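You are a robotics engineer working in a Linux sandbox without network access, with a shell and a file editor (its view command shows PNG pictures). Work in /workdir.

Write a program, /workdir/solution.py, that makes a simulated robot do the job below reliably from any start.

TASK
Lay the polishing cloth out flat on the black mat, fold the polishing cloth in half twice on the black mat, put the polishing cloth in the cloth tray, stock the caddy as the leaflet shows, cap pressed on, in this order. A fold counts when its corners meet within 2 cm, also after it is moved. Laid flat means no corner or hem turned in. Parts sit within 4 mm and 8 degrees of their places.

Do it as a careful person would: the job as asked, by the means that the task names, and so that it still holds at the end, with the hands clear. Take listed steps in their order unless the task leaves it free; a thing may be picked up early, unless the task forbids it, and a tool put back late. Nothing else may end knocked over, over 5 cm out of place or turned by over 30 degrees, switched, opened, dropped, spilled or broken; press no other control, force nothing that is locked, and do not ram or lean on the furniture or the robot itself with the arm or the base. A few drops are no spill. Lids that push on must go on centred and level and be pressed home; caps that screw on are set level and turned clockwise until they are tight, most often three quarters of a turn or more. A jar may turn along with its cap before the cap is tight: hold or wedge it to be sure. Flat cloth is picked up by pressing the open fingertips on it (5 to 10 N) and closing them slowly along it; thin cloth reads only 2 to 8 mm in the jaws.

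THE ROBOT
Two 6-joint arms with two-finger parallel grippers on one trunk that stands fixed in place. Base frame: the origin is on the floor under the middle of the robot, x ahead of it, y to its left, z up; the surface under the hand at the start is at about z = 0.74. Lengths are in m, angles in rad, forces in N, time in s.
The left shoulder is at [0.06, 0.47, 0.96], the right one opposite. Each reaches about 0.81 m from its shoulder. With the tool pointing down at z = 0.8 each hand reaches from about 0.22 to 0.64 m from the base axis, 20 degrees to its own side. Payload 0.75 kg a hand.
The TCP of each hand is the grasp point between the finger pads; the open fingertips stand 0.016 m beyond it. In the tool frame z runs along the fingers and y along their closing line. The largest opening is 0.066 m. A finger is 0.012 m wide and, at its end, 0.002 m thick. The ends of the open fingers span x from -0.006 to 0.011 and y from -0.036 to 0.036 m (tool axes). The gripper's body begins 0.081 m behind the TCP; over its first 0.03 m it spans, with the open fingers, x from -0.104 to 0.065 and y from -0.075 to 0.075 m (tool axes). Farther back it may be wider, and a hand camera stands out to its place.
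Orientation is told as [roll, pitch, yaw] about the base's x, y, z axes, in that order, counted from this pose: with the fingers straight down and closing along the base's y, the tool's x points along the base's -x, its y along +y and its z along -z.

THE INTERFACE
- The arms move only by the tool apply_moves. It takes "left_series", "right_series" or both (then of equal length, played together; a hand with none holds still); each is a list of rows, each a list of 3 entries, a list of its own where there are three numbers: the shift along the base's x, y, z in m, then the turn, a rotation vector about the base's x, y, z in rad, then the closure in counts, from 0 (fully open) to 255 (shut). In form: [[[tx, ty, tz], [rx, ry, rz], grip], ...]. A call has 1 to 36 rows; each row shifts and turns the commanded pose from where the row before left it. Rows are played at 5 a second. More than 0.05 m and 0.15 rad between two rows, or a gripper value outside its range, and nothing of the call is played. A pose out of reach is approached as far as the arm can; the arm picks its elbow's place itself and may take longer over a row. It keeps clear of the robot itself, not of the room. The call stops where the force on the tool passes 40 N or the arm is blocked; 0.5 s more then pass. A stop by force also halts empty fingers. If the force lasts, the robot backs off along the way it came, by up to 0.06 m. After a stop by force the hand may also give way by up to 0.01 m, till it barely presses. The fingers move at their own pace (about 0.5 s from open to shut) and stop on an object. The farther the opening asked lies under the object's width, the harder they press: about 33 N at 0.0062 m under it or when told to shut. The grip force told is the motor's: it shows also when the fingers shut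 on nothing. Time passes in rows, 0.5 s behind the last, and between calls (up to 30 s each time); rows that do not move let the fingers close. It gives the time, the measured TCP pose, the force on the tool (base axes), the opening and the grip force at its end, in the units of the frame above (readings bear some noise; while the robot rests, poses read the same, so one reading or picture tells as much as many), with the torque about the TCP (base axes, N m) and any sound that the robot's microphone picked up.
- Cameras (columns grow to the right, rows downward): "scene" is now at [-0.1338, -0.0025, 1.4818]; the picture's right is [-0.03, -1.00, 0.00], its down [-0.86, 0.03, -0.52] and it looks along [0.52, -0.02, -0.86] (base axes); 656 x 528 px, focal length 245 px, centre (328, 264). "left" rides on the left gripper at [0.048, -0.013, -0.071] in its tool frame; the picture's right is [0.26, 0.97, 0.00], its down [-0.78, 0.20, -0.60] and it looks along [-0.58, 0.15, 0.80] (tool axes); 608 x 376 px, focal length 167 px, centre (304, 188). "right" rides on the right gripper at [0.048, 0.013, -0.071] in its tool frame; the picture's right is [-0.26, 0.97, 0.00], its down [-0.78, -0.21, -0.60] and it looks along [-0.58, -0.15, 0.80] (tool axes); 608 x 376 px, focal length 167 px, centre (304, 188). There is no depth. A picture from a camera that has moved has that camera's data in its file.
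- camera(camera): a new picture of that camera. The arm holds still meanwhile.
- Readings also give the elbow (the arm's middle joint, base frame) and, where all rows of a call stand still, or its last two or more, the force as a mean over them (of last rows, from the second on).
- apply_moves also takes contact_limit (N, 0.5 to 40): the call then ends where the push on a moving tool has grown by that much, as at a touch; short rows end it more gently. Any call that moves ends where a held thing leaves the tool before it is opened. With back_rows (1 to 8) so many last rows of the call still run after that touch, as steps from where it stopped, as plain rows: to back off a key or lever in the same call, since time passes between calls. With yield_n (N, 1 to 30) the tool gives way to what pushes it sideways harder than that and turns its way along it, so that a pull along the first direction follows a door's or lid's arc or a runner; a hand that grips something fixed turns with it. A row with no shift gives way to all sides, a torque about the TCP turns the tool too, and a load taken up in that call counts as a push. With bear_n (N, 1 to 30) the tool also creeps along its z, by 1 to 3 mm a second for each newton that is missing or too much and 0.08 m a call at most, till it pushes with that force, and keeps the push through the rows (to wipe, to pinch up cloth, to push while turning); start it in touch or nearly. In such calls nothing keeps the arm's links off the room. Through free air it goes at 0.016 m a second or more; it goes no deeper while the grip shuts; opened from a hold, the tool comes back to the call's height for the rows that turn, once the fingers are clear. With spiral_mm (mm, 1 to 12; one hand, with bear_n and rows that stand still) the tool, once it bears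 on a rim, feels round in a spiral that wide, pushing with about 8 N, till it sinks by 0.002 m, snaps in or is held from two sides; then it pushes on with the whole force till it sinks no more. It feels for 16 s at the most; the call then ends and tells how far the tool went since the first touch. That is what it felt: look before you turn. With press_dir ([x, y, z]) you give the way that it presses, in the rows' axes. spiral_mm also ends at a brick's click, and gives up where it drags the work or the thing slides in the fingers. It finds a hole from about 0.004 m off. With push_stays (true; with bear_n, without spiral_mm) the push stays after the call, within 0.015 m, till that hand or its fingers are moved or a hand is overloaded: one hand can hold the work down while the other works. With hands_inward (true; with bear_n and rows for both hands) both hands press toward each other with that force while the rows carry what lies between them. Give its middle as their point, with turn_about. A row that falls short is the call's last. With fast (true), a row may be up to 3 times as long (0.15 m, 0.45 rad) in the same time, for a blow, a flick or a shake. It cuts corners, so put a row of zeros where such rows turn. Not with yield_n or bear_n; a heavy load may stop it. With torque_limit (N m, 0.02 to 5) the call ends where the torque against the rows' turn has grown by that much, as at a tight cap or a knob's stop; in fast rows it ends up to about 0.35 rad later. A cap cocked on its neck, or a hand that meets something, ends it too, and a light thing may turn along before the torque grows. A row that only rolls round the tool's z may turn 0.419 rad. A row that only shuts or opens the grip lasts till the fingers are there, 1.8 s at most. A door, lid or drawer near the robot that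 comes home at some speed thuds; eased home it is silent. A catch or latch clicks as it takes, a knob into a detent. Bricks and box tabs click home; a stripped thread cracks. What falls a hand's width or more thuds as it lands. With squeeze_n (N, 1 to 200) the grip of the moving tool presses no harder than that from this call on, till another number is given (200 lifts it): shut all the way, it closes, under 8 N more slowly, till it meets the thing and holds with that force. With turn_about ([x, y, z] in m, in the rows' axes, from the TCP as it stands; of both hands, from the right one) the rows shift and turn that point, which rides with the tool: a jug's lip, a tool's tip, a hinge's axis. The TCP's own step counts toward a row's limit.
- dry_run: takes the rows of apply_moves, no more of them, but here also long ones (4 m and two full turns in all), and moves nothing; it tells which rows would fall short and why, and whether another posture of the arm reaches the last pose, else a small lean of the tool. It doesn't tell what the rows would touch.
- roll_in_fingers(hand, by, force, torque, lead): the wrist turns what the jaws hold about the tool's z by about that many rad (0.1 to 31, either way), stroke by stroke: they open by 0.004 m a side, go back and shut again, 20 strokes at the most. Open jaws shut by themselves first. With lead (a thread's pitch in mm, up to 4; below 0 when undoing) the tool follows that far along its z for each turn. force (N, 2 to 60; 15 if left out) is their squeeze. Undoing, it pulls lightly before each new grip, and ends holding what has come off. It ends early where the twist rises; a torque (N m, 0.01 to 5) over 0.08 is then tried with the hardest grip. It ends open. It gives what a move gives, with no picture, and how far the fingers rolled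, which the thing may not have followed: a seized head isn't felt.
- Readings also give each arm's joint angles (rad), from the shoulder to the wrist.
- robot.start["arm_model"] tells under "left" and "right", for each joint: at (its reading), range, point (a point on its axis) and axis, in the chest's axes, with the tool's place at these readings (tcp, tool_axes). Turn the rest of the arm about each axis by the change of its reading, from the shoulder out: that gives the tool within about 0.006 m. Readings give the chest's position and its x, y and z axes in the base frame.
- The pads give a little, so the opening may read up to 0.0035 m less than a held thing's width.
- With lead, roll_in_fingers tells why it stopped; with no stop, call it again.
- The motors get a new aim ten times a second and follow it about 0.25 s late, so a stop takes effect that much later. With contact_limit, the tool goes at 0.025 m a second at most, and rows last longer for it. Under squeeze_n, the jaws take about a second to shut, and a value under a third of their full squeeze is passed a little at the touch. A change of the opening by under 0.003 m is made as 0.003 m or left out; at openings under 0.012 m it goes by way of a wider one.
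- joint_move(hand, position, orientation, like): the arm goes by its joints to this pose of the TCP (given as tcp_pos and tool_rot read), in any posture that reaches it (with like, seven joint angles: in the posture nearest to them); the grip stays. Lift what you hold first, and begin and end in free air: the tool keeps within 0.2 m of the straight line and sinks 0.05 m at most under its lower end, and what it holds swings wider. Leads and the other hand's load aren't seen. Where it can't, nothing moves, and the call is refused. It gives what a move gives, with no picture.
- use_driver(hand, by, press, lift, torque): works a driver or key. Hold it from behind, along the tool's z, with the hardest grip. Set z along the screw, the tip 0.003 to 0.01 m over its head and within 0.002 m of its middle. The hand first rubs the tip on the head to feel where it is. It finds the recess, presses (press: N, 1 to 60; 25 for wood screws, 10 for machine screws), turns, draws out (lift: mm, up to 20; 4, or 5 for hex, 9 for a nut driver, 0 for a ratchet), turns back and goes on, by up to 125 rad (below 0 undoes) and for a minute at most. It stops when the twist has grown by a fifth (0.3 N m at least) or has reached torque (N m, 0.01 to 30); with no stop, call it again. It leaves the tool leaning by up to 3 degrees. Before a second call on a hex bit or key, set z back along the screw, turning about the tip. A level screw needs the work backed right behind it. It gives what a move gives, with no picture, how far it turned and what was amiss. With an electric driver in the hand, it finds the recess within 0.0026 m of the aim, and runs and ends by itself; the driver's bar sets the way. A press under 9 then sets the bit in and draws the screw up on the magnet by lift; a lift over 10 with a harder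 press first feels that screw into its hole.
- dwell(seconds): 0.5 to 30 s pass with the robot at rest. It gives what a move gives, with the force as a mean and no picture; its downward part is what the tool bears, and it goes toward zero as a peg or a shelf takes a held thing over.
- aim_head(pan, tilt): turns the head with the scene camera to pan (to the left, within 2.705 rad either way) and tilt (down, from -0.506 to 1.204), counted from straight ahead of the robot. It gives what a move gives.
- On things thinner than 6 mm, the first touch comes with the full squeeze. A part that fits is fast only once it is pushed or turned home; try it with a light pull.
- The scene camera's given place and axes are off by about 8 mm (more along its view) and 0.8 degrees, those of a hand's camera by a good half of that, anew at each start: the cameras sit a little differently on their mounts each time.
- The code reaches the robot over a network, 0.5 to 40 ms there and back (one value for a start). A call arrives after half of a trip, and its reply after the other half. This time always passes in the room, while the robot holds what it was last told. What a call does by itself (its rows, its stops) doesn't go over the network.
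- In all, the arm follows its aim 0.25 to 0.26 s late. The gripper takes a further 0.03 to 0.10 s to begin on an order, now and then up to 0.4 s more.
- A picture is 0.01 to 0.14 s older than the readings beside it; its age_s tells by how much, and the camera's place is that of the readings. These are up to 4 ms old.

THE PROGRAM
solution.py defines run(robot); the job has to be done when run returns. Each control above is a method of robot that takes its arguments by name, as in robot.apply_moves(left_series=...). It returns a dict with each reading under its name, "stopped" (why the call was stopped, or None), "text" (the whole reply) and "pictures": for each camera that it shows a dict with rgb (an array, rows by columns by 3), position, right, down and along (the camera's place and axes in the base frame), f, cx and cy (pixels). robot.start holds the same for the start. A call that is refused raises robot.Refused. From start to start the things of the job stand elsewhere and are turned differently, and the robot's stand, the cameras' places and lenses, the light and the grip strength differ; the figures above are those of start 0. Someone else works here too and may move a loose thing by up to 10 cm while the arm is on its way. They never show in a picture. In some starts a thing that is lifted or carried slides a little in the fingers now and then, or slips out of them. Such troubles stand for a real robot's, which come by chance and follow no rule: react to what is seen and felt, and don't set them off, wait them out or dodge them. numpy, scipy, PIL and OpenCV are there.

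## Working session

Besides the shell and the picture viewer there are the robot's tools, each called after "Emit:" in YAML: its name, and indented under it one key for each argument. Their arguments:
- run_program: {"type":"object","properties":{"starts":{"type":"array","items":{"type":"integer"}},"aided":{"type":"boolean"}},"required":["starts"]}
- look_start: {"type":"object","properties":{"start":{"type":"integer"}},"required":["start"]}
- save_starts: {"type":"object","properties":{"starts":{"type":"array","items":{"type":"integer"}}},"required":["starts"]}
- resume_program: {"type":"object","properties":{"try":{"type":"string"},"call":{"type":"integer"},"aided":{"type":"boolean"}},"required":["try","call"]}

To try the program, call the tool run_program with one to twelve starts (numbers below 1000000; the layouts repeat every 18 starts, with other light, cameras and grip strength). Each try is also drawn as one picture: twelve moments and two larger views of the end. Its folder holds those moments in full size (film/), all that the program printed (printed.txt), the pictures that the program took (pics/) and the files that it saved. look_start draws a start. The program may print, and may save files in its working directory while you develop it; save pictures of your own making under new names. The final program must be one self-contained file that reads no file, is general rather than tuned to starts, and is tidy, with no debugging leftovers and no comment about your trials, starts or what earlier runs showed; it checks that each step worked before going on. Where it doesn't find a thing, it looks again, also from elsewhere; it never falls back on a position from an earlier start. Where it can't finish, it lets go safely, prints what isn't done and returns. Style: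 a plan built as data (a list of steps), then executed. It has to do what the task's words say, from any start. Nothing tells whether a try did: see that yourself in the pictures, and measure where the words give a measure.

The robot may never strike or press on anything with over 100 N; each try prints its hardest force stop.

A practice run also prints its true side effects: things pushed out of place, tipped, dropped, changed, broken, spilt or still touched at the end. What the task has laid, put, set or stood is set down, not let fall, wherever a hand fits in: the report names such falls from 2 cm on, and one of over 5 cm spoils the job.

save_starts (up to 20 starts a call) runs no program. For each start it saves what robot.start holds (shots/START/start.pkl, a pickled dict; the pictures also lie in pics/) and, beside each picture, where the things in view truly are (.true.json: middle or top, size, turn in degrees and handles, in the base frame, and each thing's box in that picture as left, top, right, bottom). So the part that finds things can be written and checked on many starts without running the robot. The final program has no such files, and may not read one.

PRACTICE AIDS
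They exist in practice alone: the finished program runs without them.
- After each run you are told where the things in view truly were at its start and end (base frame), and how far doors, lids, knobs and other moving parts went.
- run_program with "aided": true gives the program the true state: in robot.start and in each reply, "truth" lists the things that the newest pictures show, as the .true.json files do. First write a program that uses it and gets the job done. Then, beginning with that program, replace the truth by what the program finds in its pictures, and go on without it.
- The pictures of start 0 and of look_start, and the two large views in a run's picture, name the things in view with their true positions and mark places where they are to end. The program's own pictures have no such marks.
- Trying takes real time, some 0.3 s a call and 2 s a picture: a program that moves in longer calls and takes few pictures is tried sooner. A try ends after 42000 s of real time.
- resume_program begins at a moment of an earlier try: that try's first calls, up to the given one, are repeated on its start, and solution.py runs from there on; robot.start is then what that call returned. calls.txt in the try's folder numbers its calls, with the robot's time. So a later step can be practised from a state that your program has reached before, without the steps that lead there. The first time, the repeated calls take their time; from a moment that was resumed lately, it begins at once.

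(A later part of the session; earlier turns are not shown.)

Emit:
run_program:
  starts: [631,633,634,636,637,638]
  aided: true

```text
start 631: the program ran to its end; ended at 478 s after 302 calls; force stops 0; side effects: none; picture: runs/165_start631/film.png
truly, at the start (base frame, m): polishing cloth middle [0.363, 0.262, 0.742], its own corners [[0.219, 0.43, 0.741], [0.197, 0.129, 0.738], [0.5, 0.102, 0.744], [0.522, 0.401, 0.741]], 100% lying open; black mat top [0.455, -0.05, 0.742], turned -90.0 degrees; cloth tray top [0.397, -0.404, 0.744], turned -90.0 degrees; cleaning caddy middle [0.551, 0.267, 0.756], turned -114.0 degrees; dropper bottle middle [0.555, -0.472, 0.78], turned 18.0 degrees; dust blower middle [0.697, -0.512, 0.797], turned 58.0 degrees; swab tube middle [0.541, -0.601, 0.78], turned 134.0 degrees; dropper cap middle [0.569, -0.357, 0.75], turned -67.0 degrees; cloth tray middle [0.397, -0.404, 0.752], turned -90.0 degrees
truly, at the end (base frame, m): polishing cloth middle [0.354, -0.048, 0.744], its own corners [[0.418, 0.11, 0.743], [0.419, -0.191, 0.743], [0.43, -0.197, 0.744], [0.426, 0.097, 0.744]], 53% lying open; black mat top [0.455, -0.05, 0.742], turned -90.0 degrees; cloth tray top [0.397, -0.404, 0.744], turned -90.0 degrees; cleaning caddy middle [0.551, 0.267, 0.756], turned -114.0 degrees; dropper bottle middle [0.555, -0.472, 0.78], turned 18.0 degrees; dust blower middle [0.697, -0.512, 0.797], turned 58.0 degrees; swab tube middle [0.541, -0.601, 0.78], turned 134.0 degrees; dropper cap middle [0.569, -0.357, 0.75], turned -67.0 degrees; cloth tray middle [0.397, -0.404, 0.752], turned -90.0 degrees
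Could not fold the cloth in half: forced.
V0 | a89 | a87F | a87F | a89F | a89F | flat5 | 135 119 | 130 133 | FAIL@124 | a43 | a41 | a43 | a42 | a43 | SHAKE | a87 | a87F | a87F | a87F | a86 | a87F | flat16 | 135 110 | 142 133 | []

start 633: the program ran to its end; ended at 1331 s after 823 calls; force stops 1, the hardest at 40 N; side effects: none; picture: runs/165_start633/film.png
truly, at the start (base frame, m): polishing cloth middle [0.396, 0.272, 0.743], its own corners [[0.224, 0.409, 0.741], [0.261, 0.109, 0.743], [0.56, 0.15, 0.751], [0.527, 0.436, 0.741]], 100% lying open; black mat top [0.455, -0.05, 0.742], turned -90.0 degrees; cloth tray top [0.388, -0.415, 0.744], turned -90.0 degrees; cleaning caddy middle [0.555, 0.283, 0.756], turned -100.0 degrees; dropper bottle middle [0.709, -0.347, 0.78], turned -117.0 degrees; dust blower middle [0.411, -0.589, 0.797], turned 131.0 degrees; swab tube middle [0.656, -0.523, 0.78], turned -160.0 degrees; dropper cap middle [0.55, -0.29, 0.75], turned 29.0 degrees; cloth tray middle [0.388, -0.415, 0.752], turned -90.0 degrees
truly, at the end (base frame, m): polishing cloth middle [0.498, -0.04, 0.748], its own corners [[0.561, 0.045, 0.747], [0.562, 0.025, 0.743], [0.566, 0.038, 0.744], [0.562, 0.039, 0.746]], 26% lying open; black mat top [0.455, -0.05, 0.742], turned -90.0 degrees; cloth tray top [0.388, -0.415, 0.744], turned -90.0 degrees; cleaning caddy middle [0.555, 0.283, 0.756], turned -100.0 degrees; dropper bottle middle [0.709, -0.347, 0.78], turned -117.0 degrees; dust blower middle [0.411, -0.589, 0.797], turned 131.0 degrees; swab tube middle [0.656, -0.523, 0.78], turned -160.0 degrees; dropper cap middle [0.55, -0.29, 0.75], turned 29.0 degrees; cloth tray middle [0.388, -0.415, 0.752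], turned -90.0 degrees
Could not fold the cloth in half again: forced.
   [call 342 stopped: stopped in row 21 (left hand): the force on the tool passed its limit at 40 N (the readings are from after the stop); the commanded pose is now the me]
Laying the cloth out again: a hand struck something.
Laying the cloth out again: the hands cannot take two corners.
Laying the cloth out again: the hands cannot take two corners.
Laying the cloth out again: the hands cannot take two corners.
Could not lay the cloth out flat: the cloth does not lie flat.
Laying the cloth out again: the hands cannot take two corners.
V2 | a92 | a90F | a90F | a90F | flat4 | 137 131 | 137 133 | turn@121 4,4 | t-4/5 | dz-2.1 | s0.2 | flap 43 33 | FAIL@234 | a22 | a23 | a24 | a22 | a24 | a24 | a31 | a32 | a35 | SHAKE | a35 | a36 | a37 | a38 | a38 | SHAKE | a38 | a38 | a38 | a40 | a38 | SHAKE | a38 | FAIL@476 | a39 | a39 | a40 | a41 | a43 | SHAKE | a43 | a44 | a58 | a60 | a70 | SHAKE | a86 | a86 | a87F | a86F | flat38 | 142 123 | 137 132 | turn@699 9,20 | t2/5 | dz-2.0 | s0.2 | flap 41 39 | f2@822 x 4 0 -1 y 13 14 20 W20 | []

start 634: the program ran to its end; ended at 586 s after 365 calls; force stops 0; side effects: none; picture: runs/165_start634/film.png
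truly, at the start (base frame, m): polishing cloth middle [0.359, 0.364, 0.74], its own corners [[0.184, 0.476, 0.708], [0.245, 0.184, 0.741], [0.538, 0.256, 0.742], [0.463, 0.548, 0.741]], 100% lying open; black mat top [0.455, -0.05, 0.742], turned -90.0 degrees; cloth tray top [0.405, -0.406, 0.744], turned -100.0 degrees; cleaning caddy middle [0.551, 0.295, 0.756], turned 95.0 degrees; dropper bottle middle [0.582, -0.495, 0.78], turned 120.0 degrees; dust blower middle [0.616, -0.421, 0.797], turned -32.0 degrees; swab tube middle [0.551, -0.568, 0.78], turned 48.0 degrees; dropper cap middle [0.608, -0.346, 0.75], turned 62.0 degrees; cloth tray middle [0.405, -0.406, 0.752], turned -100.0 degrees
truly, at the end (base frame, m): polishing cloth middle [0.36, -0.049, 0.744], its own corners [[0.435, 0.105, 0.743], [0.422, -0.195, 0.743], [0.431, -0.2, 0.744], [0.434, 0.097, 0.745]], 52% lying open; black mat top [0.455, -0.05, 0.742], turned -90.0 degrees; cloth tray top [0.405, -0.406, 0.744], turned -100.0 degrees; cleaning caddy middle [0.596, 0.297, 0.756], turned 95.0 degrees; dropper bottle middle [0.582, -0.495, 0.78], turned 120.0 degrees; dust blower middle [0.616, -0.421, 0.797], turned -32.0 degrees; swab tube middle [0.551, -0.568, 0.78], turned 48.0 degrees; dropper cap middle [0.608, -0.346, 0.75], turned 62.0 degrees; cloth tray middle [0.405, -0.406, 0.752], turned -100.0 degrees
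Could not fold the cloth in half: forced.
V0 | hover 0.78 [0, 0, 0] | a87 | a80 | a90F | a90F | flat4 | 136 133 | 135 134 | FAIL@143 | a44 | a44 | a44 | a44 | a44 | SHAKE | a84 | a86 | a87 | a86 | a87 | SHAKE | a88F | a88F | a89F | a88F | flat18 | 133 136 | 135 134 | []

start 636: the program ran to its end; ended at 968 s after 563 calls; force stops 0; side effects: none; picture: runs/165_start636/film.png
truly, at the start (base frame, m): polishing cloth middle [0.333, 0.284, 0.739], its own corners [[0.195, 0.444, 0.712], [0.194, 0.141, 0.707], [0.476, 0.131, 0.744], [0.481, 0.433, 0.741]], 100% lying open; black mat top [0.455, -0.05, 0.742], turned -90.0 degrees; cloth tray top [0.365, -0.395, 0.744], turned -90.0 degrees; cleaning caddy middle [0.591, 0.314, 0.756], turned 40.0 degrees; dropper bottle middle [0.611, -0.399, 0.78], turned -141.0 degrees; dust blower middle [0.501, -0.579, 0.797], turned -57.0 degrees; swab tube middle [0.602, -0.299, 0.78], turned -66.0 degrees; dropper cap middle [0.647, -0.464, 0.75], turned -48.0 degrees; cloth tray middle [0.365, -0.395, 0.752], turned -90.0 degrees
truly, at the end (base frame, m): polishing cloth middle [0.42, -0.118, 0.744], its own corners [[0.265, -0.042, 0.743], [0.567, -0.05, 0.743], [0.57, -0.049, 0.746], [0.27, -0.046, 0.745]], 53% lying open; black mat top [0.455, -0.05, 0.742], turned -90.0 degrees; cloth tray top [0.365, -0.395, 0.744], turned -90.0 degrees; cleaning caddy middle [0.591, 0.314, 0.756], turned 40.0 degrees; dropper bottle middle [0.611, -0.399, 0.78], turned -141.0 degrees; dust blower middle [0.501, -0.579, 0.797], turned -57.0 degrees; swab tube middle [0.602, -0.299, 0.78], turned -66.0 degrees; dropper cap middle [0.647, -0.464, 0.75], turned -48.0 degrees; cloth tray middle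 [0.365, -0.395, 0.752], turned -90.0 degrees
   [call 61 stopped: stopped in row 1 (left hand): the arm was blocked (arm near the robot's body); the commanded pose is now the measured one]
Could not turn the halved cloth: forced.
Laying the cloth out again: the hands cannot take two corners.
Laying the cloth out again: the hands cannot take two corners.
Laying the cloth out again: the hands cannot take two corners.
Laying the cloth out again: the hands cannot take two corners.
Could not lay the cloth out flat: the cloth does not lie flat.
Laying the cloth out again: the hands cannot take two corners.
Laying the cloth out again: the hands cannot take two corners.
Laying the cloth out again: the hands cannot take two corners.
Laying the cloth out again: the hands cannot take two corners.
Could not lay the cloth out flat: the cloth does not lie flat.
V1 | a79 | a69 | a83 | a89F | flat4 | 136 130 | 138 133 | FAIL@125 | a45 | a45 | a45 | a45 | a45 | SHAKE | a45 | a45 | a45 | a45 | a45 | SHAKE | a45 | a45 | a45 | a45 | a45 | SHAKE | a45 | a45 | a45 | a45 | a45 | SHAKE | FAIL@345 | a45 | a45 | a45 | a45 | a45 | SHAKE | a45 | a45 | a45 | a45 | a45 | SHAKE | a45 | a45 | a45 | a45 | a45 | SHAKE | a45 | a45 | a45 | a45 | a45 | SHAKE | FAIL@561 | ['lay the cloth out flat', 'make room for folding', 'fold the cloth in half', 'turn the halved cloth']

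start 637: the program ran to its end; ended at 956 s after 557 calls; force stops 0; side effects: none; picture: runs/165_start637/film.png
truly, at the start (base frame, m): polishing cloth middle [0.383, 0.274, 0.742], its own corners [[0.263, 0.46, 0.741], [0.201, 0.164, 0.74], [0.495, 0.096, 0.744], [0.547, 0.388, 0.775]], 100% lying open; black mat top [0.455, -0.05, 0.742], turned -90.0 degrees; cloth tray top [0.373, -0.416, 0.744], turned -93.0 degrees; cleaning caddy middle [0.571, 0.316, 0.756], turned 100.0 degrees; dropper bottle middle [0.59, -0.338, 0.78], turned 133.0 degrees; dust blower middle [0.572, -0.589, 0.797], turned -32.0 degrees; swab tube middle [0.599, -0.509, 0.78], turned -102.0 degrees; dropper cap middle [0.652, -0.345, 0.75], turned -81.0 degrees; cloth tray middle [0.373, -0.416, 0.752], turned -93.0 degrees
truly, at the end (base frame, m): polishing cloth middle [0.423, -0.044, 0.744], its own corners [[0.269, 0.029, 0.743], [0.569, 0.028, 0.743], [0.572, 0.026, 0.745], [0.273, 0.026, 0.745]], 53% lying open; black mat top [0.455, -0.05, 0.742], turned -90.0 degrees; cloth tray top [0.373, -0.416, 0.744], turned -93.0 degrees; cleaning caddy middle [0.571, 0.316, 0.756], turned 100.0 degrees; dropper bottle middle [0.59, -0.338, 0.78], turned 133.0 degrees; dust blower middle [0.572, -0.589, 0.797], turned -32.0 degrees; swab tube middle [0.599, -0.509, 0.78], turned -102.0 degrees; dropper cap middle [0.652, -0.345, 0.75], turned -81.0 degrees; cloth tray middle [0.373, -0.416, 0.752], turned -93.0 degrees
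Could not turn the halved cloth: forced.
Laying the cloth out again: the hands cannot take two corners.
Laying the cloth out again: the hands cannot take two corners.
Laying the cloth out again: the hands cannot take two corners.
Laying the cloth out again: the hands cannot take two corners.
Could not lay the cloth out flat: the cloth does not lie flat.
Laying the cloth out again: the hands cannot take two corners.
Laying the cloth out again: the hands cannot take two corners.
Laying the cloth out again: the hands cannot take two corners.
Laying the cloth out again: the hands cannot take two corners.
Could not lay the cloth out flat: the cloth does not lie flat.
V1 | a91 | a82 | a87F | a89F | flat4 | 133 113 | 137 134 | FAIL@128 | a44 | a45 | a44 | a45 | a45 | SHAKE | a45 | a45 | a44 | a45 | a44 | SHAKE | a45 | a45 | a44 | a45 | a45 | SHAKE | a45 | a45 | a45 | a45 | a45 | SHAKE | FAIL@337 | a45 | a45 | a44 | a45 | a45 | SHAKE | a45 | a45 | a45 | a45 | a44 | SHAKE | a44 | a45 | a44 | a45 | a44 | SHAKE | a44 | a45 | a45 | a45 | a45 | SHAKE | FAIL@555 | ['lay the cloth out flat', 'make room for folding', 'fold the cloth in half', 'turn the halved cloth']

start 638: the program ran to its end; ended at 1181 s after 688 calls; force stops 1, the hardest at 40 N; side effects: none; picture: runs/165_start638/film.png
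truly, at the start (base frame, m): polishing cloth middle [0.363, 0.347, 0.741], its own corners [[0.224, 0.52, 0.741], [0.193, 0.219, 0.736], [0.493, 0.181, 0.742], [0.525, 0.482, 0.741]], 100% lying open; black mat top [0.455, -0.05, 0.742], turned -90.0 degrees; cloth tray top [0.375, -0.396, 0.744], turned -87.0 degrees; cleaning caddy middle [0.609, 0.339, 0.756], turned 52.0 degrees; dropper bottle middle [0.566, -0.418, 0.78], turned 56.0 degrees; dust blower middle [0.505, -0.565, 0.797], turned -72.0 degrees; swab tube middle [0.727, -0.376, 0.78], turned 8.0 degrees; dropper cap middle [0.556, -0.346, 0.75], turned 36.0 degrees; cloth tray middle [0.375, -0.396, 0.752], turned -87.0 degrees
truly, at the end (base frame, m): polishing cloth middle [0.424, 0.005, 0.745], its own corners [[0.56, 0.1, 0.743], [0.352, 0.07, 0.743], [0.365, 0.068, 0.743], [0.573, 0.062, 0.743]], 45% lying open; black mat top [0.455, -0.05, 0.742], turned -90.0 degrees; cloth tray top [0.375, -0.396, 0.744], turned -87.0 degrees; cleaning caddy middle [0.609, 0.339, 0.756], turned 52.0 degrees; dropper bottle middle [0.566, -0.418, 0.78], turned 56.0 degrees; dust blower middle [0.505, -0.565, 0.797], turned -72.0 degrees; swab tube middle [0.727, -0.376, 0.78], turned 8.0 degrees; dropper cap middle [0.556, -0.346, 0.75], turned 36.0 degrees; cloth tray middle [0.375, -0.396, 0.752], turned -87.0 degrees
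Could not fold the cloth in half again: forced.
Laying the cloth out again: the hands cannot take two corners.
Laying the cloth out again: the hands cannot take two corners.
Laying the cloth out again: the hands cannot take two corners.
Could not lay the cloth out flat: the cloth does not lie flat.
Laying the cloth out again: the hands cannot take two corners.
   [call 550 stopped: stopped in row 12 (left hand): the force on the tool passed its limit at 40 N (the readings are from after the stop); the commanded pose is now the me]
Laying the cloth out again: a hand struck something.
Laying the cloth out again: the hands cannot take two corners.
Laying the cloth out again: the hands cannot take two corners.
Laying the cloth out again: the hands cannot take two corners.
Could not lay the cloth out flat: the cloth does not lie flat.
V2 | a89 | a83 | a83 | a90F | flat4 | 134 129 | 138 134 | turn@135 6,4 | t-2/8 | dz-1.8 | s0.1 | flap 46 40 | FAIL@240 | a22 | a23 | a32 | a32 | a34 | a35 | SHAKE | a35 | a35 | a35 | a36 | a36 | SHAKE | a36 | a36 | a37 | a37 | a37 | SHAKE | a37 | a36 | a36 | a36 | FAIL@472 | a36 | a37 | a37 | a37 | a37 | SHAKE | a37 | a37 | a37 | a38 | a38 | SHAKE | a38 | a38 | a38 | a38 | a38 | SHAKE | a38 | a38 | a38 | a38 | a38 | SHAKE | FAIL@686 | ['lay the cloth out flat', 'make room for folding', 'fold the cloth in half', 'turn the halved cloth', 'fold the cloth in half again']
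```

```bash
cd /workdir; sed -n 336,344p runs/165_start633/poses.txt | cut -c1-220; echo; sed -n 544,552p runs/165_start638/poses.txt | cut -c1-220; echo; sed -n 57,63p runs/165_start636/poses.txt | cut -c1-220; cat dev/src/10_arm.py
```

```text
389 apply_moves ['left_series', 'right_series'] L [309, -72, 764] [-1.  3.  1.] R [552, -96, 766] [-3. -2.  1.]
390 apply_moves ['right_series'] L [309, -72, 764] [-1.  2.  1.] R [553, -95, 763] [-6. -5.  1.]
391 apply_moves ['right_series'] L [309, -72, 764] [-0.  0. -0.] R [553, -95, 764] [-6. -4.  1.]
392 apply_moves ['left_series', 'right_series'] L [309, -71, 760] [-3.  5.  8.] R [554, -96, 760] [-2. -2.  7.]
393 apply_moves ['left_series', 'right_series'] L [309, -72, 760] [ 2. -4.  8.] R [554, -96, 760] [4. 2. 8.]
394 apply_moves ['left_series', 'right_series'] L [309, -72, 761] [-3.  6.  2.] R [553, -96, 761] [-5. -3.  2.]
395 apply_moves ['left_series', 'right_series'] L [310, -72, 760] [-0. -1.  6.] R [554, -95, 760] [-1. -1.  6.]
396 apply_moves ['left_series', 'right_series'] L [310, -71, 760] [ 2. -4.  7.] R [553, -96, 761] [-5. -3.  3.]
397 apply_moves ['left_series', 'right_series'] L [310, -71, 760] [ 1. -1.  4.] R [553, -95, 761] [-3. -3.  6.]

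618 apply_moves ['left_series', 'right_series'] L [293, -163, 758] [ 3. -7.  0.] R [565, -182, 768] [ 3.  2. -2.]
619 apply_moves ['left_series', 'right_series'] L [290, -175, 915] [ 0.  3. -2.] R [570, -180, 914] [-2. -2. -1.]
620 apply_moves ['left_series', 'right_series'] L [195, 438, 1047] [2. 0. 1.] R [199, -449, 1040] [1. 1. 1.]
622 apply_moves ['right_series', 'left_series'] L [332, -28, 826] [-3.  5.  0.] R [555, -45, 817] [-5. -5.  0.]
623 apply_moves ['right_series', 'left_series'] L [336, -31, 767] [ 0. -0.  2.] R [560, -40, 766] [-3. -3.  1.]
624 apply_moves ['right_series'] L [336, -31, 767] [1. 0. 1.] R [558, -40, 760] [-5. -6.  1.]
625 apply_moves ['right_series'] L [336, -31, 767] [ 1. -1.  1.] R [557, -39, 760] [ 3.  2. -1.]
626 apply_moves ['right_series', 'left_series'] L [336, -30, 764] [ 1. -1. 12.] R [557, -39, 760] [4. 2. 5.]
627 apply_moves ['left_series'] L [336, -30, 764] [-0. -1.  5.] R [557, -39, 760] [4. 2. 6.]

83 apply_moves ['left_series', 'right_series'] L [416, 107, 803] [-3.  2.  1.] R [415, -202, 800] [-3. -1. -0.]
84 apply_moves ['left_series', 'right_series'] L [424, 82, 763] [-3.  3.  1.] R [418, -179, 764] [-3. -2.  1.]
85 apply_moves ['left_series', 'right_series'] L [423, 81, 762] [ 4. -2. -2.] R [418, -178, 764] [-2. -2.  2.]
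86 apply_moves ['left_series', 'right_series'] L [420, 81, 765] [ 2. -2. -2.] R [417, -177, 765] [-2. -1.  0.]
87 apply_moves ['left_series', 'right_series'] L [420, 80, 766] [ 0.  0. -2.] R [419, -177, 765] [ 1.  0. -1.]
88 apply_moves ['left_series', 'right_series'] L [422, 79, 766] [ 3. -3. -2.] R [419, -178, 764] [ 3.  2. -1.]
89 apply_moves ['left_series', 'right_series'] L [418, 84, 762] [ 1. -1.  3.] R [414, -180, 762] [0. 1. 4.]
# ---------------------------------------------------------------- arms

UPPER_ARM = np.array([0.05955, 0.0, 0.3])
FOREARM = 0.3
HAND_LENGTH = 0.1997
JOINT_LOW = np.array([-3.0, -1.75, 0.36, -3.0, -1.75, -2.98])
JOINT_HIGH = np.array([3.0, 1.19, 3.04, 3.0, 2.12, 2.98])
JOINT_PLAY = np.array([2.0, 8.5, 6.0, 1.0, 2.0, 3.5]) * 1e-3
JOINT_STIFFNESS = np.array([90.0, 205.0, 265.0, 45.0, 105.0, 20.0])
ARM_ERROR_SPREAD = np.r_[[0.008] * 3, [0.006] * 2, 0.015, 0.008, 0.008, [0.04] * 3,
                         [0.006] * 3, [0.006] * 3]
NO_ERROR = np.zeros(len(ARM_ERROR_SPREAD))
OPENING = 0.066
FULL_SQUEEZE = 200.0
FINGERTIP = np.array([0.0035, 0.0, 0.016])
# The hand as balls in the tool's frame: x, y, z, radius. A finger's y counts from its pad.
FINGER_BALLS = np.array([[0.003, 0.001, 0.011, 0.005], [0.003, 0.004, -0.002, 0.007],
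                         [0.002, 0.008, -0.020, 0.011], [0.0, 0.013, -0.042, 0.018],
                         [0.0, 0.016, -0.066, 0.022]])
HAND_BALLS = np.array([[0.0, 0.048, -0.100, 0.030], [0.0, -0.048, -0.100, 0.030],
                       [0.0, 0.0, -0.105, 0.038], [0.052, 0.0, -0.078, 0.022],
                       [-0.050, 0.0, -0.135, 0.030], [-0.095, 0.012, -0.125, 0.032],
                       [-0.095, -0.012, -0.125, 0.032], [0.0, 0.0, -0.150, 0.040]])


def read_axes(angles):
    return Rotation.from_euler("xyz", angles).as_matrix() @ FINGERS_DOWN


def picture_axes(picture):
    u, _, v = np.linalg.svd(np.stack([picture["right"], picture["down"], picture["along"]], 1))
    return u @ v


class Arm:
    """Kinematics of one arm. `error` holds the shoulder's shift and tilt, the joints'
    offsets and the shift and turn of the camera's mount."""

    def __init__(self, name, start):
        self.name = name
        self.side = 1 if name == "left" else -1
        self.shoulder = np.add(start["chest position"], start["arm_model"][name]["point"][1])
        self.error = NO_ERROR
        self.lead = np.zeros(6)
        self.push = np.zeros(6)
        self.grip = 0
        self.read(start)
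        picture = start["pictures"][name]
        place, axes = self.forward(self.joints, NO_ERROR)
        self.mount = axes.T @ (picture["position"] - place), axes.T @ picture_axes(picture)

    def read(self, reply):
        q, s = reply[self.name + "_joint angles"], -self.side
        self.joints = self.refine(np.array([s * q[0], q[1], q[3], s * q[4], q[5], s * q[6]]),
                                  reply[self.name + "_tcp_pos"],
                                  read_axes(reply[self.name + "_tool_rot"]))
        self.width = reply[self.name + "_width"]
        self.force = np.array(reply[self.name + "_contact_force"])

    def refine(self, joints, place, axes):
        """Coarse joint readings, sharpened by the pose read with them."""
        def miss(q):
            p, r = self.forward(q, NO_ERROR)
            return np.r_[p - place, 0.2 * turn_vector(r @ axes.T)]
        now = miss(joints)
        slope = np.stack([(miss(joints + d) - now) / 1e-5 for d in 1e-5 * np.eye(6)], 1)
        return joints - np.linalg.solve(slope.T @ slope + 1e-3 * np.eye(6), slope.T @ now)

    def chain(self, joints, error=None):
        """Elbow, wrist and the tool's axes."""
        e = self.error if error is None else error
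        q = joints + e[5:11]
        waist = turn([e[3], e[4], 0.0]) @ rot_z(q[0])
        elbow = self.shoulder + e[:3] + waist @ rot_y(q[1]) @ UPPER_ARM
        forearm = waist @ rot_y(q[1] + q[2])
        axes = forearm @ rot_z(q[3]) @ rot_y(q[4]) @ rot_z(q[5])
        return elbow, elbow + FOREARM * forearm[:, 2], axes

    def forward(self, joints, error=None):
        _, wrist, axes = self.chain(joints, error)
        return wrist + HAND_LENGTH * axes[:, 2], axes

    def camera_pose(self, joints, error=None):
        e = self.error if error is None else error
        place, axes = self.forward(joints, e)
        return place + axes @ (self.mount[0] + e[11:14]), axes @ turn(e[14:17]) @ self.mount[1]

    def inverse(self, place, axes, near=None):
        """Joint readings for a true pose, the wrist unrolled or else nearest to `near`."""
        e = self.error
        base = turn([e[3], e[4], 0.0])
        wrist = base.T @ (place - HAND_LENGTH * axes[:, 2] - self.shoulder - e[:3])
        upper, span = np.linalg.norm(UPPER_ARM), np.linalg.norm(wrist)
        cosine = (span ** 2 - upper ** 2 - FOREARM ** 2) / (2 * upper * FOREARM)
        if abs(cosine) >= 1:
            return None
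        bend, crook = np.arccos(cosine), np.arctan2(UPPER_ARM[0], UPPER_ARM[2])
        waist = bearing(wrist)
        lift = (np.arctan2(np.hypot(wrist[0], wrist[1]), wrist[2]) - crook
                - np.arctan2(FOREARM * np.sin(bend), upper + FOREARM * cosine))
        m = (base @ rot_z(waist) @ rot_y(lift + bend + crook)).T @ axes
        roll, pitch = np.arctan2(m[1, 2], m[0, 2]), np.arccos(np.clip(m[2, 2], -1, 1))
        options = []
        for r, p in ((roll, pitch), (wrap(roll + np.pi), -pitch)):
            rest = (rot_z(r) @ rot_y(p)).T @ m
            options.append(np.array([waist, lift, bend + crook, r, p, bearing(rest[:, 0])]) - e[5:11])
        best = min(options, key=lambda q: abs(q[3] - (0.0 if near is None else near[3])))
        return best if (best > JOINT_LOW).all() and (best < JOINT_HIGH).all() else None

    @property
    def pose(self):
        return self.forward(self.joints)

    @property
    def place(self):
        return self.pose[0]

    @property
    def tip(self):
        place, axes = self.pose
        return place + axes @ FINGERTIP

    def give(self, force, offset):
        """How far the soft joints give when the tool's point `offset` pushes with `force`."""
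        poses = [self.forward(self.joints + d) for d in np.r_[np.zeros((1, 6)), 1e-5 * np.eye(6)]]
        points = np.array([place + axes @ offset for place, axes in poses])
        return (points[1:] - points[0]) @ force / 1e-5 / JOINT_STIFFNESS

    def balls(self, joints, width):
        """Middles and radii of balls that fill the fingers, the hand and the forearm."""
        elbow, wrist, axes = self.chain(joints)
        finger = FINGER_BALLS + [0.0, width / 2, 0.0, 0.0]
        hand = np.r_[finger, finger * [1, -1, 1, 1], HAND_BALLS]
        middles = wrist + (hand[:, :3] + [0.0, 0.0, HAND_LENGTH]) @ axes.T
        return np.r_[middles, np.linspace(wrist, elbow, 6)], np.r_[hand[:, 3], [0.05] * 6]

    def outward(self, place):
        return bearing(np.asarray(place)[:2] - self.shoulder[:2])

    def strain(self, pose):
        """Grows as a pose nears full stretch, a straight wrist or a joint's end."""
        q = self.inverse(*pose)
        if q is None or q[2] < 0.42:
            return np.inf
        return (4 * max(0.0, 0.75 - q[2]) + 4 * max(0.0, 0.4 - q[4]) + 0.2 * abs(q[3])
                + max(0.0, abs(q[5]) - 2.2))

    def within_reach(self, point, axes, offset=FINGERTIP):
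        """The pose with the tool's point `offset` at `point`, leaning outward if it has to."""
        hinge = np.cross(heading(self.outward(point)), UP)
        for elbow, lean in itertools.product((0.55, 0.4), np.arange(0.0, 1.0, 0.03)):
            leaning = turn(lean * hinge) @ axes
            joints = self.inverse(point - leaning @ offset, leaning)
            if joints is not None and joints[2] > elbow:
                return point - leaning @ offset, leaning
        raise Failed(f"a place is out of the {self.name} arm's reach")


def flipped(joints):
    """The same pose with the wrist rolled half round and bent the other way."""
    return np.r_[joints[:3], wrap(joints[3] + np.pi), -joints[4], wrap(joints[5] + np.pi)]


def gap_between(a, b):
    """The least gap of two sets of balls."""
    return float((np.linalg.norm(a[0][:, None] - b[0], axis=2) - a[1][:, None] - b[1]).min())


def closure(width):
    return int(round(np.clip(255 * (1 - width / OPENING), 0, 255)))


def blend(a, b, share):
    return a[0] + share * (b[0] - a[0]), turn(share * turn_vector(b[1] @ a[1].T)) @ a[1]


def steps_between(a, b, pace):
    """Rows needed from one pose to the next at `pace` metres a row."""
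    spin = np.linalg.norm(turn_vector(b[1] @ a[1].T))
    return max(np.linalg.norm(b[0] - a[0]) / pace, spin / min(0.11, 6 * pace))


class Rig:
    """The robot, moved in true poses."""

    def __init__(self, robot):
        self.robot = robot
        self.arms = {name: Arm(name, robot.start) for name in HANDS}
        self.left, self.right = self.arms["left"], self.arms["right"]
        self.scene_error = np.zeros(6)
        self.snaps = 0

    def call(self, control, **arguments):
        try:
            reply = getattr(self.robot, control)(**arguments)
        except self.robot.Refused as refusal:
            raise Failed(f"the robot refused a move ({refusal})") from None
        self.snaps += "snap" in reply["text"].partition("heard:")[2].partition("\n")[0]
        for arm in self.arms.values():
            arm.read(reply)
            if reply["stopped"]:
                arm.push, arm.lead = np.zeros(6), np.zeros(6)
        return reply

    def rows(self, arm, path):
        """Rows along a joint path, led by the joints' friction."""
        rows, before = [], arm.joints
        aim = arm.forward(before + arm.lead, NO_ERROR)
        for joints in path:
            arm.lead = np.clip(arm.lead + 8 * (joints - before), -JOINT_PLAY, JOINT_PLAY)
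            place, axes = arm.forward(joints + arm.lead, NO_ERROR)
            shift, spin = place - aim[0], turn_vector(axes @ aim[1].T)
            share = min(1.0, 0.0495 / (np.linalg.norm(shift) + 1e-9),
                        0.148 / (np.linalg.norm(spin) + 1e-9))
            rows.append([(share * shift).tolist(), (share * spin).tolist(), arm.grip])
            aim, before = (aim[0] + share * shift, turn(share * spin) @ aim[1]), joints
        return rows

    def play(self, paths, **options):
        """Runs joint paths of equal length; tells why they were stopped, if they were."""
        series = {arm.name + "_series": self.rows(arm, path) for arm, path in paths.items()}
        for first in range(0, len(next(iter(series.values()))), 36):
            part = {name: rows[first:first + 36] for name, rows in series.items()}
            stopped = self.call("apply_moves", **part, **options)["stopped"]
            if stopped:
                return stopped
        return None

    def follow(self, routes, pace=0.025, **options):
        """Straight lines through each arm's poses, the arms keeping in step."""
        poses = {arm: [arm.pose] + list(route) for arm, route in routes.items()}
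        paths = {arm: [arm.joints] for arm in routes}
        for leg in range(len(next(iter(routes.values())))):
            count = max(steps_between(p[leg], p[leg + 1], pace) for p in poses.values())
            count = max(1, int(np.ceil(count - 0.05)))
            for (arm, p), k in itertools.product(poses.items(), range(1, count + 1)):
                joints = arm.inverse(*blend(p[leg], p[leg + 1], k / count), near=paths[arm][-1])
                if joints is None and k == count:
                    raise Failed(f"a place is out of the {arm.name} arm's reach")
                paths[arm].append(paths[arm][-1] if joints is None else joints)
        return self.play({arm: path[1:] for arm, path in paths.items()}, **options)

    def settle(self, goals, within=0.001, tries=4):
        """Corrects what the soft joints have left undone."""
        for _ in range(tries):
            off = {arm: [goal] for arm, goal in goals.items()
                   if steps_between(arm.pose, goal, within) > 1}
            if not off or self.follow(off):
                break

    def swing(self, goals, pace=0.04):
        """Goes by the joints, through free air."""
        ends = {arm: arm.inverse(*goal) for arm, goal in goals.items()}
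        if any(end is None for end in ends.values()):
            raise Failed("a place is out of reach")
        plain = {arm: end for arm, end in ends.items() if min(arm.joints[4], end[4]) > 0.12}
        count = 1
        for arm, end in plain.items():
            poses = [arm.forward(q) for q in np.linspace(arm.joints, end, 9)]
            longest = max(steps_between(a, b, pace) for a, b in zip(poses, poses[1:]))
            count = max(count, int(np.ceil(8 * longest)))
        if plain and self.play({arm: np.linspace(arm.joints, end, count + 1)[1:] for arm, end in plain.items()}):
            raise Failed("a hand was stopped on its way")
        for arm, end in ends.items():
            if arm not in plain or np.abs(arm.joints - end).max() > 0.3:
                self.take_posture(arm, end)

    def take_posture(self, arm, joints):
        place, axes = arm.forward(joints, NO_ERROR)
        q, s, before = joints.tolist(), -arm.side, arm.joints
        self.call("joint_move", hand=arm.name, position=place.tolist(),
                  orientation=Rotation.from_matrix(axes @ FINGERS_DOWN).as_euler("xyz").tolist(),
                  like=[s * q[0], q[1], 0.0, q[2], s * q[3], q[4], s * q[5]])
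        arm.lead = JOINT_PLAY * np.sign(joints - before)
        if np.linalg.norm(arm.place - arm.forward(joints)[0]) > 0.04:
            raise Failed(f"the {arm.name} arm did not arrive")

    def stand(self, closures, **options):
        """Rows that only work the fingers."""
        series = {}
        for arm, values in closures.items():
            series[arm.name + "_series"] = [[[0, 0, 0], [0, 0, 0], int(v)] for v in values]
            arm.grip = int(values[-1])
        return self.call("apply_moves", **series, **options)

    def bear(self, forces, offset=FINGERTIP):
        """Aims the joints so far beyond where they are that the tools push straight, without drift."""
        series = {}
        for arm, force in forces.items():
            push = arm.give(force, offset)
            old, new = (arm.forward(arm.joints + q, NO_ERROR) for q in (arm.push, push))
            count = int(np.ceil(steps_between(old, new, 0.006))) + 1
            row = [((new[0] - old[0]) / count).tolist(), (turn_vector(new[1] @ old[1].T) / count).tolist(), arm.grip]
            series[arm], arm.push = [row] * count, push
        length = max(map(len, series.values())) + 2
        return self.call("apply_moves", **{
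            arm.name + "_series": rows + [[[0, 0, 0], [0, 0, 0], arm.grip]] * (length - len(rows))
            for arm, rows in series.items()})["stopped"]

    def press(self, arms, force, offset=FINGERTIP):
        """Comes down from just above a surface till each tool bears on it with about `force`."""
        asked = dict.fromkeys(arms, 0.0)
        missing = dict.fromkeys(arms, force + 2.0)
        for _ in range(6):
            asked = {arm: asked[arm] + missing[arm] for arm in missing}
            if self.bear({arm: -value * UP for arm, value in asked.items()}, offset):
                raise Failed("a hand struck something")
            missing = {arm: force - arm.force[2] for arm in asked if abs(force - arm.force[2]) > 0.2 * force}
            if not missing:
                break

    def ease(self, arms):
        self.bear({arm: np.zeros(3) for arm in arms})

    def nudge(self, shifts, closures=None, rows=2):
        """Shifts the commanded poses, whatever the hands touch, while the fingers go to `closures`."""
        series = {}
        for arm, shift in shifts.items():
            last = arm.grip if closures is None else closures
            grips, arm.grip = np.linspace(arm.grip, last, rows + 1)[1:], last
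            series[arm.name + "_series"] = [[(shift / rows).tolist(), [0, 0, 0], int(g)] for g in grips]
        return self.call("apply_moves", **series)["stopped"]

    def open_to(self, arms, width):
        self.stand({arm: [closure(width)] * 2 for arm in arms})

    def look(self, arm=None):
        """A picture from a hand's camera, or else from the head's."""
        name = arm.name if arm else "scene"
        picture = self.robot.camera(camera=name)["pictures"][name]
        return View(self, arm, picture)
```

```bash
cd /workdir; grep -E "^(33[89]|34[0-4]) " runs/165_start633/poses.txt | cut -c1-200; echo; grep -E "^(54[6-9]|55[0-2]) " runs/165_start638/poses.txt | cut -c1-200; echo; grep -E "^(5[5-9]|6[0-4]) " runs/165_start636/poses.txt | cut -c1-200; grep -h "force on the tool passed" runs/1[45]*/printed.txt runs/16*/printed.txt | cut -c1-90 | wc -l; grep -l "force on the tool passed" runs/1[45]*/printed.txt runs/16*/printed.txt; grep -l "was blocked" runs/15[0-9]*/printed.txt runs/16[0-9]*/printed.txt
```

```text
338 apply_moves ['left_series'] L [301, 46, 761] [-1.  1.  3.] R [486, -60, 761] [-3. -4.  5.]
339 apply_moves ['left_series'] L [301, 47, 761] [0. 1. 7.] R [486, -60, 761] [-4. -3.  5.]
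340 apply_moves ['left_series'] L [301, 47, 761] [-0.  1.  4.] R [486, -60, 761] [-2. -3.  5.]
341 apply_moves ['left_series'] L [301, 47, 761] [0. 1. 5.] R [486, -60, 761] [-2. -4.  6.]
342 apply_moves ['left_series', 'right_series', 'bear_n', 'press_dir'] L [288, -160, 761] [-0.  2.  1.] R [561, -180, 760] [3. 1. 3.]
343 apply_moves ['left_series', 'right_series'] L [287, -165, 770] [ 0. -4.  4.] R [562, -180, 760] [3. 1. 2.]
344 apply_moves ['left_series', 'right_series'] L [287, -163, 890] [ 0.  1. -1.] R [562, -179, 900] [-0.  0. -1.]

546 apply_moves ['left_series', 'right_series'] L [338, -52, 767] [-1.  3.  0.] R [557, -47, 762] [-4. -4.  2.]
547 apply_moves ['left_series', 'right_series'] L [337, -52, 764] [ 1. -2.  7.] R [558, -47, 760] [-4. -3.  9.]
548 apply_moves ['left_series', 'right_series'] L [337, -51, 764] [0. 3. 6.] R [558, -47, 760] [0. 0. 6.]
549 apply_moves ['left_series'] L [337, -52, 764] [ 2. -2.  4.] R [558, -47, 760] [-0. -1.  5.]
550 apply_moves ['left_series', 'right_series', 'bear_n', 'press_dir'] L [300, -161, 758] [ 0. -2.  1.] R [570, -174, 760] [-4. -2.  1.]
551 apply_moves ['left_series', 'right_series'] L [298, -167, 768] [ 3. -7.  5.] R [570, -171, 762] [-3. -2.  1.]
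552 apply_moves ['left_series', 'right_series'] L [298, -163, 881] [-1.  0. -1.] R [570, -168, 896] [-2. -1. -2.]

55 apply_moves ['left_series', 'right_series'] L [252, -77, 760] [ 1. -1. 10.] R [462, -44, 759] [-3. -2.  9.]
56 apply_moves ['left_series', 'right_series'] L [251, -78, 760] [0. 0. 2.] R [462, -44, 759] [-2. -1.  6.]
57 apply_moves ['left_series'] L [251, -77, 760] [-2.  4.  3.] R [462, -44, 759] [-2. -1.  5.]
58 apply_moves ['left_series'] L [251, -78, 760] [-0.  1.  7.] R [462, -44, 759] [-2. -2.  6.]
59 apply_moves ['left_series'] L [251, -77, 760] [0. 2. 4.] R [462, -44, 759] [-2. -1.  5.]
60 apply_moves ['left_series', 'right_series', 'bear_n', 'press_dir'] L [270, -181, 762] [ 5. -2.  8.] R [506, -179, 759] [0. 5. 5.]
61 apply_moves ['left_series', 'right_series'] L [272, -181, 763] [ 0. -3.  1.] R [506, -179, 759] [0. 1. 4.]
62 apply_moves ['left_series', 'right_series'] L [273, -181, 895] [-0. -0. -2.] R [508, -178, 898] [ 0. -1. -2.]
63 apply_moves ['left_series', 'right_series'] L [198, 437, 1060] [ 1. -0.  1.] R [204, -437, 1045] [0. 1. 2.]
4
runs/147_start344/printed.txt
runs/153_start542/printed.txt
runs/165_start633/printed.txt
runs/165_start638/printed.txt
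runs/165_start636/printed.txt
```

```bash
cd /workdir; ls runs/165_start633 | head; grep -nE "^ *34[0-3]\b" runs/165_start633/calls.txt | cut -c1-600; for r in 147_start344 153_start542; do grep -h "force on the tool passed" runs/$r/printed.txt | cut -c1-100; done
```

```text
calls.txt
film
film.png
pics
poses.txt
printed.txt
res.pkl
solution.py
state106.pkl
state121.pkl
340:340 524.9 s apply_moves
341:341 526.2 s apply_moves
342:342 531.0 s apply_moves
343:343 532.5 s apply_moves
   [call 158 stopped: stopped in row 8 (left hand): the force on the tool passed its limit at 40 N (
   [call 219 stopped: stopped in row 8 (left hand): the force on the tool passed its limit at 40 N (
```

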